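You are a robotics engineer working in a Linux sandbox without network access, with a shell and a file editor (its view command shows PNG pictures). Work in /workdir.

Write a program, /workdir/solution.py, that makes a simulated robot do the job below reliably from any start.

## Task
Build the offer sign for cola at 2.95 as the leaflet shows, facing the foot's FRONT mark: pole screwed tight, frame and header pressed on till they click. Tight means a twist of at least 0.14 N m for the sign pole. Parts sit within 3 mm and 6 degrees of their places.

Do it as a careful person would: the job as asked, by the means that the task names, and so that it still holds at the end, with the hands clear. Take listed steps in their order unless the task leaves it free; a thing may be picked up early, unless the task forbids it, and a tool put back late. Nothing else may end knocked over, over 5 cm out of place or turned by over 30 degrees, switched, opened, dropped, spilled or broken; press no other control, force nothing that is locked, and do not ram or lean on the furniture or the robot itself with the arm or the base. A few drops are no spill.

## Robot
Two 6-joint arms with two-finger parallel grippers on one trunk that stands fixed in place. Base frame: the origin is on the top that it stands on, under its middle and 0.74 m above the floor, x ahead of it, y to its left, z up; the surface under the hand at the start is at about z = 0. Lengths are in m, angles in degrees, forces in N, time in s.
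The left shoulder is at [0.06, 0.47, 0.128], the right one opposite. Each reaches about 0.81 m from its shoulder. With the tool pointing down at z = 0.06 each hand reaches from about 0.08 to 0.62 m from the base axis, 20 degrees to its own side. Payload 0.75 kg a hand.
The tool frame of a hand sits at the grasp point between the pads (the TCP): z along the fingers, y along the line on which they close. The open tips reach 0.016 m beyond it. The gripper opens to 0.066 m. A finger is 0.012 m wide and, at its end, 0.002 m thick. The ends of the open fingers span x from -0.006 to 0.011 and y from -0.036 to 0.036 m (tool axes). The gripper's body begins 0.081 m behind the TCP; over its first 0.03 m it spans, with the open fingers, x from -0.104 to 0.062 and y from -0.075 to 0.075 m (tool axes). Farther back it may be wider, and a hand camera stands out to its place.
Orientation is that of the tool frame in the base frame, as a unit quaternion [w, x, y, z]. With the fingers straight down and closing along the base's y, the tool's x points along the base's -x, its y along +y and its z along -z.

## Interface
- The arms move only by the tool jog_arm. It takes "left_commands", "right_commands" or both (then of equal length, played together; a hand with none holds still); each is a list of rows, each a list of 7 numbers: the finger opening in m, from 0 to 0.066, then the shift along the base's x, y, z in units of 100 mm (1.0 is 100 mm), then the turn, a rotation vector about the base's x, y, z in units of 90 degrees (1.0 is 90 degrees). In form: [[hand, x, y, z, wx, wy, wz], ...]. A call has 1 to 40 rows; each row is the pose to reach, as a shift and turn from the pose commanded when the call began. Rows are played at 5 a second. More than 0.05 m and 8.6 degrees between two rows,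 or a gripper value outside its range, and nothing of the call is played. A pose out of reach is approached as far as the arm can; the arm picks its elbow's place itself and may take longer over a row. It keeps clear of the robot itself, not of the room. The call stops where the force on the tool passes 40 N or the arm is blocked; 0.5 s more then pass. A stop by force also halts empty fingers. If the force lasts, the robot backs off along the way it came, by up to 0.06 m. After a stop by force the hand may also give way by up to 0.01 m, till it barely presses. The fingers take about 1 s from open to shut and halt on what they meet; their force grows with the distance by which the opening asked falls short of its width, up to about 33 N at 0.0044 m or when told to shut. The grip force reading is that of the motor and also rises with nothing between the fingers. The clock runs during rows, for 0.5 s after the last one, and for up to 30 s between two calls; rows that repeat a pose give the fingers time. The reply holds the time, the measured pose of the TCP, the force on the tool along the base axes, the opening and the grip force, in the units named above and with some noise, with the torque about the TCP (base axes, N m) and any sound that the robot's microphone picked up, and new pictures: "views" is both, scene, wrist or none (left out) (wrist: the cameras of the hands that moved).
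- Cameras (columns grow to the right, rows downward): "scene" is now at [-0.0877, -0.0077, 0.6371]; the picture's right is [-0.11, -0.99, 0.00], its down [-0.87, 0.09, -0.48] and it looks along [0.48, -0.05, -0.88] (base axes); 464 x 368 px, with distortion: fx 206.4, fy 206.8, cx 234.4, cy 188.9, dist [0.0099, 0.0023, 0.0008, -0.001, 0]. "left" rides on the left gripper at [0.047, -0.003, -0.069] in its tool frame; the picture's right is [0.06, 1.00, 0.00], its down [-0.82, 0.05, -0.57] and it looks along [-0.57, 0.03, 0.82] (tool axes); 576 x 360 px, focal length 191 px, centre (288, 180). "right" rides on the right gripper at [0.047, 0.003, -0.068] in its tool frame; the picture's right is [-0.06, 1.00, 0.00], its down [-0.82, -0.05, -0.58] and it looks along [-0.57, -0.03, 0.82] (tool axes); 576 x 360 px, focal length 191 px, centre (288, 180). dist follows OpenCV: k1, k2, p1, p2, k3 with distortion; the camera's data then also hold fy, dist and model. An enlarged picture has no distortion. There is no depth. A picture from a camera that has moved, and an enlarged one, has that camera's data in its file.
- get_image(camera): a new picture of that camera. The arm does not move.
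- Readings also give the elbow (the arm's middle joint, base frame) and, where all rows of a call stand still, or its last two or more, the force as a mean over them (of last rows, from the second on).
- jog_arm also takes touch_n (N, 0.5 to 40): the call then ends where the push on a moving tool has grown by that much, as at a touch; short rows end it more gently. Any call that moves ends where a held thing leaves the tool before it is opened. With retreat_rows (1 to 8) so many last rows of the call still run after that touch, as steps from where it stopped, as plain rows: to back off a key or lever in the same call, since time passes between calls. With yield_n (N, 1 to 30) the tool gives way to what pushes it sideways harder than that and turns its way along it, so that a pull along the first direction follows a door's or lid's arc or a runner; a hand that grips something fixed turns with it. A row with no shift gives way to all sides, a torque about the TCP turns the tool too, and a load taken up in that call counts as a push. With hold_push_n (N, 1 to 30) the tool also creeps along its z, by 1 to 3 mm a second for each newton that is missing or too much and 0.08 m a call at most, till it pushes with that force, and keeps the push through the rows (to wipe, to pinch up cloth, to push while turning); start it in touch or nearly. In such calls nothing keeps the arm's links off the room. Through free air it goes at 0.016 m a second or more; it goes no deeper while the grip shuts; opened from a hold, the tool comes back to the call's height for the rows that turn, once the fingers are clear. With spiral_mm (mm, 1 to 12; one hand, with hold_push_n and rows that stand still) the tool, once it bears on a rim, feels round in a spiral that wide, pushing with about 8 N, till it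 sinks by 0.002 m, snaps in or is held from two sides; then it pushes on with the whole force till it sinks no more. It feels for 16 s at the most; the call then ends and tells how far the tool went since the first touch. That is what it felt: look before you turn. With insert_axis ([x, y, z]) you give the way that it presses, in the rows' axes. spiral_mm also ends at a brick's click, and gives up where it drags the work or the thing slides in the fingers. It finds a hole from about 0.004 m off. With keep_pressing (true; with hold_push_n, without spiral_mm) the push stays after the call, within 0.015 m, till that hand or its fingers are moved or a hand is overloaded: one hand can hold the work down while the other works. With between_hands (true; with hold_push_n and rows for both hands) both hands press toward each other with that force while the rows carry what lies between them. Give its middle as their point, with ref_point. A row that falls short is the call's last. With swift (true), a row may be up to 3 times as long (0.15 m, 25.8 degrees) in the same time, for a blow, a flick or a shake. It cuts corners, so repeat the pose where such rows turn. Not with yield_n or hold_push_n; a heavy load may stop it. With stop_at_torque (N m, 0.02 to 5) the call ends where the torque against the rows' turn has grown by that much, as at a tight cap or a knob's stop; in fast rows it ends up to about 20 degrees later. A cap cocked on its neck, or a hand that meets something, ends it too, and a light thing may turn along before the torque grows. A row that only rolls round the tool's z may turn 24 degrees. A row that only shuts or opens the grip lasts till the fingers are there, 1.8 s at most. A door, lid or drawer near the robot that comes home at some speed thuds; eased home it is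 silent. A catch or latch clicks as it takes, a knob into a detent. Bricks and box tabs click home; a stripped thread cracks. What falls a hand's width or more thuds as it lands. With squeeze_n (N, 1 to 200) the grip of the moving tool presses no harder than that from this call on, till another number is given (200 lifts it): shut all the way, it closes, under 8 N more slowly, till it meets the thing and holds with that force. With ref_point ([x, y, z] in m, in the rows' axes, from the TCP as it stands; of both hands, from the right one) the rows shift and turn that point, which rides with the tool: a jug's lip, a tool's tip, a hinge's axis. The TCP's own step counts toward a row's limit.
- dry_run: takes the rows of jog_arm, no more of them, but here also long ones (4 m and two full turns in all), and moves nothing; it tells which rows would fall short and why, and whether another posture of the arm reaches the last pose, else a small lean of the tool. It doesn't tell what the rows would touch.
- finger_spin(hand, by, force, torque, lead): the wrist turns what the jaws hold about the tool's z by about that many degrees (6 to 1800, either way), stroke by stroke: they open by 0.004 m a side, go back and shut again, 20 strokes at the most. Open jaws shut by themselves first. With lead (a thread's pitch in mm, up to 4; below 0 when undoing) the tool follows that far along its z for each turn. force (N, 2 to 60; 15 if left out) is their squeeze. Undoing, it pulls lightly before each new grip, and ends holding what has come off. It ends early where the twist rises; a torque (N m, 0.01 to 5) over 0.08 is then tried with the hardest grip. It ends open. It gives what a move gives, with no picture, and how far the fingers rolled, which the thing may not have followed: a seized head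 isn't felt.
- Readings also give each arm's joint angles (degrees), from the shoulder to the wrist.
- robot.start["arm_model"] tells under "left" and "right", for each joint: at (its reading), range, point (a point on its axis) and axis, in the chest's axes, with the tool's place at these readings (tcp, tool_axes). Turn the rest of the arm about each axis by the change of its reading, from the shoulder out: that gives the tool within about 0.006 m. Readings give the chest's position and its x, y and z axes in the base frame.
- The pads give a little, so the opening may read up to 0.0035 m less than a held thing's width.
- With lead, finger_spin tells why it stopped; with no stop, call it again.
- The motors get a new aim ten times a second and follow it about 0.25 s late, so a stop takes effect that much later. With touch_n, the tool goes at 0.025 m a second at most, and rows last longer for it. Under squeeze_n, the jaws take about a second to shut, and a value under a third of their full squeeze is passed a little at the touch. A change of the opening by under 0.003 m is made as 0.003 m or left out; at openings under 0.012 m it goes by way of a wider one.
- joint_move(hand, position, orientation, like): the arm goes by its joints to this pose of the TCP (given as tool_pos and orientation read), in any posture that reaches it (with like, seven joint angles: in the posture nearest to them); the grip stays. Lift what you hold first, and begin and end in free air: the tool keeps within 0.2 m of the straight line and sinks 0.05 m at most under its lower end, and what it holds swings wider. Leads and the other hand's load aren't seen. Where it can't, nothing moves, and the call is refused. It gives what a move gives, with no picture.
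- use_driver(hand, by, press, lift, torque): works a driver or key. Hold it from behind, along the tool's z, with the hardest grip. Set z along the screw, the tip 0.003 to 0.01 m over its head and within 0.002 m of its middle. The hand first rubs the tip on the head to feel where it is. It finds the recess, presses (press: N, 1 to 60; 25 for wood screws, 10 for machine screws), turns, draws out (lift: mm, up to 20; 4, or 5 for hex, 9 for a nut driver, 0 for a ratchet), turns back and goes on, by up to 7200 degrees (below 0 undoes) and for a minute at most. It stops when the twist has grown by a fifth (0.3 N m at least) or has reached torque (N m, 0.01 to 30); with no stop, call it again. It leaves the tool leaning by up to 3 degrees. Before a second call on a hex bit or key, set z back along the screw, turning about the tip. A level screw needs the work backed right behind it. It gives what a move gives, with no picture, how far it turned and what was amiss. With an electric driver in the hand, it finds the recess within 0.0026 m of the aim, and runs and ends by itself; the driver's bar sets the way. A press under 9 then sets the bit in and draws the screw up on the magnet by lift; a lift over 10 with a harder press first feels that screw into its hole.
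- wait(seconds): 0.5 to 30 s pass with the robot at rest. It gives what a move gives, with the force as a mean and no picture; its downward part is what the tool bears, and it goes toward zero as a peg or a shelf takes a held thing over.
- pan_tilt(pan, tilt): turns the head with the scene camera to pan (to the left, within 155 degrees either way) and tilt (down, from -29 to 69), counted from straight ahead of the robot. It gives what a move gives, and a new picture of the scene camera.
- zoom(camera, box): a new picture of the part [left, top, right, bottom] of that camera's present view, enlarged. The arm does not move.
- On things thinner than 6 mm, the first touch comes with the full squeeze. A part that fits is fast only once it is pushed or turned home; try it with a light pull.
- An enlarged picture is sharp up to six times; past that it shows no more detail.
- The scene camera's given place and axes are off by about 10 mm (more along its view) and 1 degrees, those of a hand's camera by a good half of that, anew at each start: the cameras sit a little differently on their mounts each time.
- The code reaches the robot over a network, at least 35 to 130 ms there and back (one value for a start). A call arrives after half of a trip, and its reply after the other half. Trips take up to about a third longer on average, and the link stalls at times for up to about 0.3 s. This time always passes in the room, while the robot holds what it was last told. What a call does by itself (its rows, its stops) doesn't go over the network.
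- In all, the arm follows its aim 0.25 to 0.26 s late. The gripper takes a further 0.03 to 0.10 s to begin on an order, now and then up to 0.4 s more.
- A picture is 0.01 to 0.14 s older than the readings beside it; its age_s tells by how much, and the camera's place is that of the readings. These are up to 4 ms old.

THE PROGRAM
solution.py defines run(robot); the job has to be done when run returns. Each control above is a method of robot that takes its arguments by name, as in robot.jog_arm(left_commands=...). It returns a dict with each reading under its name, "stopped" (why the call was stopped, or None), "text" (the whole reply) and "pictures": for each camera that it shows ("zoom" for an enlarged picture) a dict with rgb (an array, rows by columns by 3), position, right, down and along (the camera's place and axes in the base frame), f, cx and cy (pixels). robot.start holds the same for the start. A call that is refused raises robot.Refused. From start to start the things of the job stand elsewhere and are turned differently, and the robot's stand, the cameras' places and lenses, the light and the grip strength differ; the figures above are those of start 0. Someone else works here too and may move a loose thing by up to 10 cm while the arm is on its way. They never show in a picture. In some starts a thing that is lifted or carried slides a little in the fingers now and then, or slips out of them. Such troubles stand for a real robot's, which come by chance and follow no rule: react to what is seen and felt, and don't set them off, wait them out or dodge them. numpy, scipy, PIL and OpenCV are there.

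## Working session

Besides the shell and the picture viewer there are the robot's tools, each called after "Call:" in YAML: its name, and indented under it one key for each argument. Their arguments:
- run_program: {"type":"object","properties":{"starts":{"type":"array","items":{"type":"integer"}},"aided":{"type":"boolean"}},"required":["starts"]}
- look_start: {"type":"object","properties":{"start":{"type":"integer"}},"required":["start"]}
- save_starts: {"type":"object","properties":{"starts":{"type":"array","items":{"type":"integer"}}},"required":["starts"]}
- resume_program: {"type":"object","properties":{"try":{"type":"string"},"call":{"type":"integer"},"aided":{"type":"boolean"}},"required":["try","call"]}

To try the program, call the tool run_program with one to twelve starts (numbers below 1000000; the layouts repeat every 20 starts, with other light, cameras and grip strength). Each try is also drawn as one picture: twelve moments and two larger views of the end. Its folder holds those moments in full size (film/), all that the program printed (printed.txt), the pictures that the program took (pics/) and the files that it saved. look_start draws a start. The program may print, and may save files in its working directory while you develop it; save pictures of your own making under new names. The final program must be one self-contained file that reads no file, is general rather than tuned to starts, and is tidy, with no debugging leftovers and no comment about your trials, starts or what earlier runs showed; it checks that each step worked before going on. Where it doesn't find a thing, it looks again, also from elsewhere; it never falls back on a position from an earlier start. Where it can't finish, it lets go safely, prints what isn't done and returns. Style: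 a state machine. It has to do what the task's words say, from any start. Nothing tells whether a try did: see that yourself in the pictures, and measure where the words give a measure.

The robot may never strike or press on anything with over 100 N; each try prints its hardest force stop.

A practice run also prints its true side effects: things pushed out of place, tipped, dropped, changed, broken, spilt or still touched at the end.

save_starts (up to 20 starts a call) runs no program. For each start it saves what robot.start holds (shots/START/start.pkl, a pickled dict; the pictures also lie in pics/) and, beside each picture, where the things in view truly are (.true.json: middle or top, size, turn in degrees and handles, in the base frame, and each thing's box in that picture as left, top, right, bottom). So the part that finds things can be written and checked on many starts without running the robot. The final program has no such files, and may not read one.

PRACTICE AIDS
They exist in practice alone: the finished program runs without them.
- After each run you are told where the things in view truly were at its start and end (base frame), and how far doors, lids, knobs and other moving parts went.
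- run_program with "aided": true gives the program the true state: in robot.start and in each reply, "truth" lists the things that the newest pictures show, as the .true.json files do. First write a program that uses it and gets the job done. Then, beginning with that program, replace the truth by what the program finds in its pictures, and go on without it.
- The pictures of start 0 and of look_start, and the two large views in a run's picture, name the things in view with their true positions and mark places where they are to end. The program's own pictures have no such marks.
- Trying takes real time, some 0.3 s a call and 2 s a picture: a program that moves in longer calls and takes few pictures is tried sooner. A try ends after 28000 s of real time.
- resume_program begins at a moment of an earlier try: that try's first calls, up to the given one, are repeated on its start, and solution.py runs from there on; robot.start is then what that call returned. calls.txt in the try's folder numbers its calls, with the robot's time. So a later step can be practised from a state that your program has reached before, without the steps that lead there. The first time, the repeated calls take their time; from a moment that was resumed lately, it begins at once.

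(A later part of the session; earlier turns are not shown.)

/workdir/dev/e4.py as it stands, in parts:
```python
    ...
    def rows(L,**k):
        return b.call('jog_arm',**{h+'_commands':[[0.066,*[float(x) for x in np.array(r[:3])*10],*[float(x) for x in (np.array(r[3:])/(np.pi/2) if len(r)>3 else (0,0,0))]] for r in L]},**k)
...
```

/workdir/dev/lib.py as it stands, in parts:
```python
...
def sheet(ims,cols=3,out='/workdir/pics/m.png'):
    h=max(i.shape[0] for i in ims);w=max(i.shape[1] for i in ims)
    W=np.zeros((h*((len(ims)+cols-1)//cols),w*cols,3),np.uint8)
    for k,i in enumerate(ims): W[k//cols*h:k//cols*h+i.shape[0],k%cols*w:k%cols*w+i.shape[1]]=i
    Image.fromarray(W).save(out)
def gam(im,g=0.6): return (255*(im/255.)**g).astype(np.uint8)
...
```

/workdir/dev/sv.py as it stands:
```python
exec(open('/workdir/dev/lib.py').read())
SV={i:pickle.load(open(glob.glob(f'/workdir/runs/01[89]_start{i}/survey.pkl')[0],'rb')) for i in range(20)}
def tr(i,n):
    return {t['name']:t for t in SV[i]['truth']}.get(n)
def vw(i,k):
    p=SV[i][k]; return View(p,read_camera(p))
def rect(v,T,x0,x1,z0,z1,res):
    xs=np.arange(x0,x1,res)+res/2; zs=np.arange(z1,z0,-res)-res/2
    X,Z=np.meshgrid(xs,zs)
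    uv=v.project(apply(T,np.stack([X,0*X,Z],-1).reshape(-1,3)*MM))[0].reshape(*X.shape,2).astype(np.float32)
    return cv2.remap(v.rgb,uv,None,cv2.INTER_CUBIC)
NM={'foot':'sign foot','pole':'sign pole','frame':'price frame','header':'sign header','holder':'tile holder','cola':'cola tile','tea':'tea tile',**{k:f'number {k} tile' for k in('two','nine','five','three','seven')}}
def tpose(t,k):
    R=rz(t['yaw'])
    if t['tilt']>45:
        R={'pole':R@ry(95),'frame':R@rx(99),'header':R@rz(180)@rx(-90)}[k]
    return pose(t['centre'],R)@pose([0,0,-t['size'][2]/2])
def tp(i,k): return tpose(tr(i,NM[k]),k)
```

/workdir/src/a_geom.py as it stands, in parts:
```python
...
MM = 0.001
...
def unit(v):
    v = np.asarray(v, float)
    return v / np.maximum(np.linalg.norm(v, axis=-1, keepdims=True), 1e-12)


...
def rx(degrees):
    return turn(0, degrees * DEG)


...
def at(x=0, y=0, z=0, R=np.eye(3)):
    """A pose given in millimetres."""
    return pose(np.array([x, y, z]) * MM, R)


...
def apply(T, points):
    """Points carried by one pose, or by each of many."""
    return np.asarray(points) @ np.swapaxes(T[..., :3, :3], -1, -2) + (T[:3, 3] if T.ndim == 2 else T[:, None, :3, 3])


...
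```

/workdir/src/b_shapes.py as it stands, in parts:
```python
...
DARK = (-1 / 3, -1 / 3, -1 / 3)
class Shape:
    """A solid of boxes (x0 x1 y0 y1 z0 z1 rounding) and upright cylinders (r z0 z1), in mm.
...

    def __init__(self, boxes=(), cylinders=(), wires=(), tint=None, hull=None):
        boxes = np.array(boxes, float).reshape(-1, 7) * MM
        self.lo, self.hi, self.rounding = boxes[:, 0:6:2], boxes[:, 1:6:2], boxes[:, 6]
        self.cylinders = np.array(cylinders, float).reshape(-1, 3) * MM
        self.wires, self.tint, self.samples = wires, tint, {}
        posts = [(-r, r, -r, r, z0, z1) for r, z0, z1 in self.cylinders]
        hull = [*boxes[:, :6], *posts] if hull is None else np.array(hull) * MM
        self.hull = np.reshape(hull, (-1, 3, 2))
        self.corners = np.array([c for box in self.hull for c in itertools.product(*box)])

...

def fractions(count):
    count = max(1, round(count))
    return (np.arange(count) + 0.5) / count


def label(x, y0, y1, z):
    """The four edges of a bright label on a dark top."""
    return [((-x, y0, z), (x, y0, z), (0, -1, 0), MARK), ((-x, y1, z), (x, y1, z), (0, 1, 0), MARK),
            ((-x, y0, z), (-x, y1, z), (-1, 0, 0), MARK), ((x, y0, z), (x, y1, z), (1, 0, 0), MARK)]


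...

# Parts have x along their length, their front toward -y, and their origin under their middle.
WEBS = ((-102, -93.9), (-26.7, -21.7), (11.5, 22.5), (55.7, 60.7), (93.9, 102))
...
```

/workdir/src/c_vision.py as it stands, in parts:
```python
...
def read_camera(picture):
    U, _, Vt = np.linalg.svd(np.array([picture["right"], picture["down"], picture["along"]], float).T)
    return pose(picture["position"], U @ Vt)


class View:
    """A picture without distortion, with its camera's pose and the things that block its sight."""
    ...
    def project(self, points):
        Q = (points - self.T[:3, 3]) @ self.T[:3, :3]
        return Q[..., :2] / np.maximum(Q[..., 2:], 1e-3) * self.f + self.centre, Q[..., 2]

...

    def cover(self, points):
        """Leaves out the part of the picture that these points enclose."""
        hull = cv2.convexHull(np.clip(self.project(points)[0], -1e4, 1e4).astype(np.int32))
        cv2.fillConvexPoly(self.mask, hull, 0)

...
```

```bash
cd /workdir; cat dev/p3.py dev/p4.py dev/p5.py; tail -40 runs/013_start13/printed.txt | cut -c1-250
```

```text
def run(robot):
    c=restore(robot,BLOB); w=c.world; h='left'
    def rel(tag): state(c,h,tag)
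    def roll(deg,step=20,**k):
        T=c.command[h]; n=int(abs(deg)/step)+1
        return c.play(h,[T@at(R=rz(deg*(i+1)/n)) for i in range(n)],**k)
    c.grip(h,0.036); rel('open'); print(np.degrees(w.joints[h]))
    w.put('pole',POLE,'foot',at(0,0,22),spread(.2,.2,1,.3,.3,1))
    for i in range(8):
        roll(-150-np.degrees(w.joints[h][5])); 
        F=c.sight(h,'foot',least=.3)
        if F is None: F=w.place('foot')
        T=pose(apply(F,[0,0,(72-i)*MM]),rz(yaw_of(w.place(h))+180)@DOWN)
        print(c.settle(h,T,spread(.7,.7,3,.7,.7,5),at(z=16),tries=3)*SHOW)
        c.command[h]=moved(c.reading(h),0.3*offset(c.command[h],c.reading(h))) if 0 else c.command[h]
        c.grip(h,0); rel('shut')
        for k in range(3):
            r=roll(100,12,stop_at_torque=0.2); rel('  rolled %.0f'%np.degrees(w.joints[h][5]))
            if r['stopped']: break
        truth(c,'pole','foot')
        if r['stopped']: keep(c,'c'); break
        c.grip(h,0.036)
def run(robot):
    c=restore(robot,BLOB); w=c.world; h='left'
    def rel(tag): state(c,h,tag)
    def roll(deg,step=20,hold=0,**k):
        T=c.command[h]; n=int(abs(deg)/step)+1
        return c.play(h,[T@at(R=rz(deg*min(i+1,n)/n)) for i in range(n+hold)],**k)
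    c.grip(h,0.06); rel('open')
    c.line(h,pose([0,0,0.07])@w.place(h)); truth(c,'foot','pole')
    w.put('foot',FOOT,None,true_pose(TRUTH['sign foot'],FOOT),spread(1,1,1,.2,.2,1)); w.put('pole',POLE,'foot',at(0,0,18),spread(.2,.2,.3,.3,.3,1))
    F=c.sight(h,'foot'); c.grip(h,0.045)
    def G(z): return pose(apply(F,[0,0,z*MM]),rz(yaw_of(w.place(h))+180)@DOWN)
    c.line(h,G(50)); F=c.sight(h,'foot'); print(c.settle(h,G(40),spread(.7,.7,2,.7,.7,5),at(z=16),tries=4)*SHOW)
    c.grip(h,0); rel('shut'); q0=w.joints[h][5]
    for k in range(24):
        r=roll(2.9,1,hold=2); print('roll %.1f lag %.2f'%((w.joints[h][5]-q0)/DEG,offset(c.reading(h),c.command[h])[5]/DEG),r[h+'_torque'],r[h+'_force'],r[h+'_width'])
        if k%4==3: truth(c,'pole','foot')
    keep(c,'d')
    c.line(h,pose([-0.05,0.06,0])@w.place(h)); rel('dragged'); truth(c,'pole','foot')
    c.grip(h,0.06);c.line(h,pose([0,0,0.09])@w.place(h))
def top(x,y,z,yaw=0,tilt=0): return at(x,y,z,rz(yaw)@DOWN@ry(tilt))
def best(c,h,Ts): return max(Ts,key=lambda T:ease(joints_for(h,T)))
def run(robot):
    c=restore(robot,BLOB); w=c.world; h='left'; c.take(robot.start); c.command[h]=c.reading(h); c.opening[h]=0.06
    truth(c,'foot'); w.put('foot',FOOT,None,true_pose(TRUTH['sign foot'],FOOT),spread(1,1,1,.2,.2,1))
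    g=max([top(0,0,22,y) for y in(0,180)],key=lambda g:min(ease(joints_for(h,w.place('frame')@g)),ease(joints_for(h,w.place('foot')@at(z=100)@g))+30))
    c.travel(h,w.place('frame')@at(z=110)@g); c.grip(h,0.045)
    T=c.sight(h,'frame',[(0,0,62),(80,0,62),(-80,0,62)])
    c.line(h,T@at(z=50)@g); T=c.sight(h,'frame'); 
    c.line(h,T@at(z=3)@g); print(c.settle(h,T@g,spread(2,1,3,.7,1,1),tries=3)*SHOW); state(c,h,'pre')
    c.grip(h,0); state(c,h,'shut'); w.hand_to('frame',h,spread(1,1,1,1,1,1))
    c.line(h,T@at(z=60)@g); c.sight(h,'frame',[(0,0,18),(60,0,40),(-60,0,40)]); print('in hand',offset(inv(w.relative('frame')),g)*SHOW)
    c.travel(h,w.place('foot')@at(z=125)@inv(w.relative('frame')))
    F=c.sight(h,'foot'); c.sight(h,'frame',[(0,0,18)]); print('in hand',offset(inv(w.relative('frame')),g)*SHOW)
    G=w.relative('frame')
    def rel(tag): state(c,h,tag); print('    frame in foot',offset(inv(F)@w.place('frame'),np.eye(4))*SHOW)
    c.line(h,F@at(z=104)@inv(G)); F=c.sight(h,'foot'); rel('hover'); keep(c,'e')
    print(c.settle(h,F@at(z=97)@inv(G),spread(.6,.6,3,.7,.7,1),G)*SHOW); rel('hover'); truth(c,'frame','foot')
    for i in range(12):
        c.follow(h,[pose([0,0,-0.004])@c.command[h]],0.002,1); rel('down')
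        if c.readings[h+'_force'][2]>30: break
    truth(c,'frame','foot'); c.sight(h,'frame',[(0,0,18)]); print('in hand',offset(inv(w.relative('frame')),g)*SHOW)
    keep(c,'f')
open #1 t=142.1 left tool [244.45  -6.07  67.94] lag [ 0.4  -0.3  -0.2  -0.06 -0.13  0.87] F [0.6, -2.4, 0.7] M [0.06, 0.02, 0.0] w 0.0603 0.0
  truth {'foot': ([0.258, 0.001, 0.016], -68.0, 0), 'pole': ([0.258, 0.001, 0.055], -133.0, 0)}
  #4 left sees foot: q 0.93 off [ 0.49  1.03 -1.82  0.03  0.06 -1.15] chi 3.1 sd [0.05 0.06 0.12 0.16 0.15 0.05]
  #7 left sees foot: q 0.91 off [-1.28  0.08 -1.05 -0.01 -0.03 -0.31] chi 2.0 sd [0.05 0.09 0.09 0.15 0.15 0.05]
[ 0.09 -0.32  1.1  -0.26 -0.26 -0.53]
shut #11 t=153.3 left tool [256.76   1.02  37.15] lag [0.22 1.89 1.14 0.24 0.01 0.85] F [-2.1, 5.3, 1.4] M [-0.05, 0.01, 0.0] w 0.0274 29.8
roll 1.3 lag 2.55 [0.04, -0.06, 0.22] [-2.5, 4.5, 2.6] 0.0274
roll 3.3 lag 3.64 [-0.03, -0.09, 0.37] [-2.5, 5.1, 1.1] 0.0274
roll 5.8 lag 4.03 [0.2, 0.11, 0.44] [-0.2, 0.7, 4.1] 0.0274
roll 9.4 lag 3.26 [-0.21, -0.15, 0.39] [-3.9, 4.7, 0.7] 0.0277
  truth {'pole': ([0.258, 0.0, 0.055], -133.0, 0), 'foot': ([0.258, 0.0, 0.016], -68.0, 0)}
roll 12.3 lag 3.21 [0.08, 0.09, 0.33] [-1.2, 1.3, 4.3] 0.0278
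roll 15.3 lag 3.05 [0.18, 0.09, 0.32] [-0.3, 0.3, 5.5] 0.0278
roll 19.3 lag 1.88 [0.18, 0.08, 0.15] [-1.2, 0.7, 4.0] 0.0275
roll 22.2 lag 1.89 [0.03, -0.01, 0.18] [-3.0, 5.5, 3.5] 0.0272
  truth {'pole': ([0.258, 0.0, 0.055], -133.0, 0), 'foot': ([0.258, 0.0, 0.016], -68.0, 0)}
roll 24.8 lag 2.13 [-0.09, -0.05, 0.28] [-4.6, 6.7, 2.5] 0.027
roll 27.1 lag 2.62 [0.04, 0.03, 0.33] [-3.2, 4.8, 2.2] 0.027
roll 29.9 lag 2.64 [0.27, 0.0, 0.3] [-3.9, 3.2, 5.7] 0.027
roll 34.1 lag 1.29 [0.24, 0.01, 0.08] [-3.0, 5.4, 5.8] 0.0264
  truth {'pole': ([0.258, 0.0, 0.055], -133.0, 0), 'foot': ([0.258, 0.0, 0.016], -68.0, 0)}
roll 37.1 lag 1.32 [0.14, -0.1, 0.16] [-6.8, 9.5, 4.8] 0.0259
roll 40.5 lag 0.78 [0.07, -0.05, 0.06] [-6.8, 10.3, 5.0] 0.0253
roll 43.2 lag 1.04 [-0.04, -0.06, 0.09] [-7.3, 13.0, 1.2] 0.0248
roll 45.5 lag 1.75 [0.14, -0.06, 0.2] [-5.9, 9.7, 6.7] 0.0245
  truth {'pole': ([0.258, 0.0, 0.055], -133.0, 0), 'foot': ([0.258, 0.0, 0.016], -68.0, 0)}
roll 48.8 lag 1.31 [0.0, -0.09, 0.15] [-6.9, 9.7, 3.0] 0.024
roll 51.6 lag 1.45 [-0.01, -0.12, 0.23] [-6.9, 11.2, 3.3] 0.0237
roll 53.8 lag 2.14 [-0.09, -0.05, 0.32] [-7.6, 13.3, 1.1] 0.0234
roll 58.1 lag 0.64 [0.02, -0.01, 0.08] [-5.0, 8.4, 6.1] 0.0166
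  truth {'pole': ([0.263, -0.006, 0.055], -131.0, 0), 'foot': ([0.263, -0.006, 0.016], -68.0, 0)}
roll 61.6 lag 0.03 [0.46, -0.29, -0.01] [-8.5, 11.5, 6.8] 0.013
roll 63.5 lag 1.14 [0.19, -0.29, 0.17] [-7.6, 12.0, 5.6] 0.0125
roll 65.7 lag 1.79 [-0.36, -0.17, 0.23] [-7.5, 13.3, 1.4] 0.0123
roll 68.4 lag 2.21 [-0.33, -0.14, 0.25] [-7.0, 12.4, 0.0] 0.0122
  truth {'pole': ([0.265, -0.009, 0.055], -130.0, 0), 'foot': ([0.265, -0.009, 0.016], -69.0, 0)}
KEPT d at call 41
  #42 jog_arm t=195.1 stopped=stopped in row 6 (left hand): the held thing left the tool; the commanded pose is now the measured one | 
dragged #42 t=195.1 left tool [220.33  41.67  31.14] lag [0. 0. 0. 0. 0. 0.] F [-0.3, 1.7, 0.6] M [-0.11, -0.02, 0.01] w 0.0 23.8
  truth {'pole': ([0.261, -0.001, 0.055], -133.0, 0), 'foot': ([0.261, -0.001, 0.016], -70.0, 0)}
```

```bash
cd /workdir; ls src dev/s*.py; ls runs | tail -3
```

```text
dev/s1.py
dev/sv.py

src:
a_geom.py
b_shapes.py
c_vision.py
d_arm.py
e_world.py
f_space.py
g_cell.py
019_start18
019_start19
020_start6
```

```bash
cd /workdir; cp -r src dev/src_v1; python3 - <<'EOF'
import re
p='src/b_shapes.py'; s=open(p).read()
s=s.replace('''    def __init__(self, boxes=(), cylinders=(), wires=(), tint=None, hull=None):''','''    def __init__(self, boxes=(), cylinders=(), wires=(), tint=None, hull=None, prints=()):''')
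s=s.replace('''self.wires, self.tint, self.samples = wires, tint, {}''','''self.wires, self.tint, self.prints, self.samples = wires, tint, prints, {}''')
s=s.replace('''def fractions(count):''','''class Print:
    """A pattern, from light (.) to dark (#), on a face whose pose has x to the right and z up."""

    def __init__(self, T, width, height, rows):
        ink = np.array([[".-+#".index(c) for c in row] for row in rows.split()], float)
        x, z = np.meshgrid((fractions(ink.shape[1]) - 0.5) * width, (0.5 - fractions(len(ink))) * height)
        self.points, self.normal = apply(T, np.stack([x, 0 * x, z], -1).reshape(-1, 3) * MM), -T[:3, 1]
        self.cell, self.pattern = min(width / ink.shape[1], height / len(ink)) * MM, unit(ink.mean() - ink.ravel())


def fractions(count):''')
i=s.index('# Parts have x along')
s=s[:i]+'''OFFER = """
..............................................................
.+#+#+-###+-##++-###+-#--###--#-.....+###-+##+-###-+##+-####-.
.+#----#-+#-#+..+#-+#+#--#+#--#+....-#+-#-+#-.-#+..+#..-#++#-.
..+#+.-####-###-+#-..-#-+#-#+-#+....-#+-#-+##+-###-+##+-####..
.-+-#+-#+-.-#+..+#-+#+#-+#+#+-#+....-#+-#-+#..-#+..+#-.-#++#-.
.+#+#++#-..-##+-+#+##+#++#+##-#+--..-#++#-+#..-#+..+#+--#++#-.
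..-+-.---...-+--.-+---+---.---+++-...-++-.--...+-..-++------..
"""
DIGITS = """
...---.. ........ ..----.. .------. ........
..####+. ..+##+-. .-#+++-. .+#####. ..+##+..
.+#..+#. .+#--#+. .+#..... .....#+. .-#--++.
.....+#. ..-..+#. .+#-+-.. ....+#.. .+#..+#.
....+#-. ...-+#-. .+####+. ....#-.. .+#-.+#-
...+#-.. ...+##-. .--..+#. ...+#... .-##+##-
..+#-... .....+#- ..-..+#- ..-#+... ..----#-
.+#+---. -##-.+#- .##--##- ..-#---- --+-.+#.
-+#####- -+####+- --####-- --+#---- --####--
-------- ---+++-- -------- -------- ---++---
"""
STEPS = """
.----------.................
.-----------................
--...---....--+....--+...-+.
.....---...----...----...-+-
..............-......-+-....
..........-...-###++.-#-....
.-++--....+...-+####.-++++-.
.#####+...-........-.--++++.
....--.-+++++-...-..........
........-----..++++-..++++-.
.................--....---..
-------+-...--.......------.
.-.....-...-..-++---........
...---..++---.+##+++-.......
.+++++-.----+.+##+++-.++++-.
.++++++.-+---.-++###--++++-.
.---+++.-++++....-...-####+.
..---.....-....##+#+..----..
.-++++-.-++++..---+-........
--.---.....--..............-
"""

# Parts have x along their length, their front toward -y, and their origin under their middle.
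WEBS = ((-102, -93.9), (-26.7, -21.7), (11.5, 22.5), (55.7, 60.7), (93.9, 102))
POSTS = ((-101.5, -94.5, -2, 2, 62, 85), (94.5, 101.5, -2, 2, 62, 85))
SHAPES = {
    "leaflet": Shape(hull=[(-210, 210, 11.2 * i, 193, 0, 22.1 * (i + 1)) for i in range(12)],
                     prints=[Print(at(R=rx(-27)) @ at(z=150), 420, 300, STEPS)]),
    "foot": Shape([(-80, 80, -50, 50, 2, 14, 2.8)], [(16.6, 14, 18), (3.75, 18, 30.5)], label(30.35, -44.5, -28.05, 14.3), DARK,
                  prints=[Print(at(0, -33, 14.3, rx(-90)), 60, 24, "### ... ...")]),
    "holder": Shape([(-85, 85, -75, 75, 0, 22, 0)], tint=(0.7, 0.1, -0.8)),
    "frame": Shape([(-102, 102, -12, 12, 0, 18, 0), (-102, 102, 2.5, 6, 18, 62, 0.8), *[(*p, 0.8) for p in POSTS],
                    *[(a, b, -2.4, 2.5, 18, 62, 0.8) for a, b in WEBS],
                    *[(max(a - 2.7, -102), min(b + 2.7, 102), -5.6, -2.4, 18, 62, 0.8) for a, b in WEBS]],
                   tint=(1, -0.5, -0.5), hull=[(-102, 102, -12, 12, 0, 18), (-102, 102, -6, 6, 18, 62), *POSTS],
                   prints=[Print(at(17, -5.6, 33.5), 21, 21, "### #.# ###")]),
    "header": Shape([(-106, 106, -8, 8, 0, 38, 0)], tint=(0.5, 0.5, -1),
                    prints=[Print(at(0, -8, 24), 124, 28, OFFER), Print(at(R=rx(90)), 180, 15, "...... ###### ......")]),
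    "pole": Shape(cylinders=[(14.5, 0, 18), (11, 18, 62), (3.6, 62, 74)]),
    "cola": Shape([(-33, 33, -2, 2, 0, 66, 0)]),
    "tea": Shape([(-33, 33, -2, 2, 0, 66, 0)]),
    **{name: Shape([(-16, 16, -2, 2, 0, 66, 0)], prints=[Print(at(0, -2, 27), 24, 30, " ".join(DIGITS.split()[i::5]))])
       for i, name in enumerate(("two", "three", "five", "seven", "nine"))},
}
'''
open(p,'w').write(s)

p='src/c_vision.py'; s=open(p).read()
s=s.replace('''    def cover(self, points):''','''    def ground(self, uv, height):
        """Where the rays through these pixels meet a level plane."""
        rays = np.c_[(uv - self.centre) / self.f, np.ones(len(uv))] @ self.T[:3, :3].T
        return self.T[:3, 3] + rays * (height - self.T[2, 3]) / np.minimum(rays[:, 2:], -0.05)

    def likeness(self, design, poses):
        """How well (-1 to 1) the picture shows a print, for each of many poses of its part."""
        uv, depth = self.project(apply(np.array(poses), design.points))
        green = cv2.GaussianBlur(self.image[..., 1], (0, 0), 0.3 * design.cell * self.f / max(np.median(depth), 0.05))
        values = cv2.remap(green, uv.astype(np.float32), None, cv2.INTER_LINEAR, borderMode=cv2.BORDER_REPLICATE)
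        values -= values.mean(1, keepdims=True)
        return values @ design.pattern / np.sqrt((values ** 2).sum(1) + 16 * len(design.pattern))

    def cover(self, points):''')
open(p,'w').write(s)
EOF
cat > /tmp/a.py <<'EOF'
exec(open('/workdir/dev/sv.py').read())
ims=[]
for i in (0,10,12):
    v=vw(i,'area')
    xs=np.arange(.5,-.3,-.002); ys=np.arange(.7,-.7,-.002); Y,X=np.meshgrid(ys,xs)
    uv=v.project(np.stack([X,Y,0*X],-1).reshape(-1,3))[0].reshape(*X.shape,2).astype(np.float32)
    p=SV[i]['raw']; v=View(p,read_camera(p)); uv=v.project(np.stack([X,Y,0*X],-1).reshape(-1,3))[0].reshape(*X.shape,2).astype(np.float32)
    im=gam(cv2.remap(v.rgb,uv,None,cv2.INTER_CUBIC),.6).copy()
    for k in range(0,700,50): im[:,k]=im[:,k]//2+60
    for k in range(0,400,50): im[k]=im[k]//2+60
    ims.append(cv2.resize(im,None,fx=1.6,fy=1.6))
sheet(ims[:2],1)
EOF
sed -i 's/^SH={.*/SH=SHAPES/' dev/lib.py; python3 /tmp/a.py
```

```text
(no output)
```

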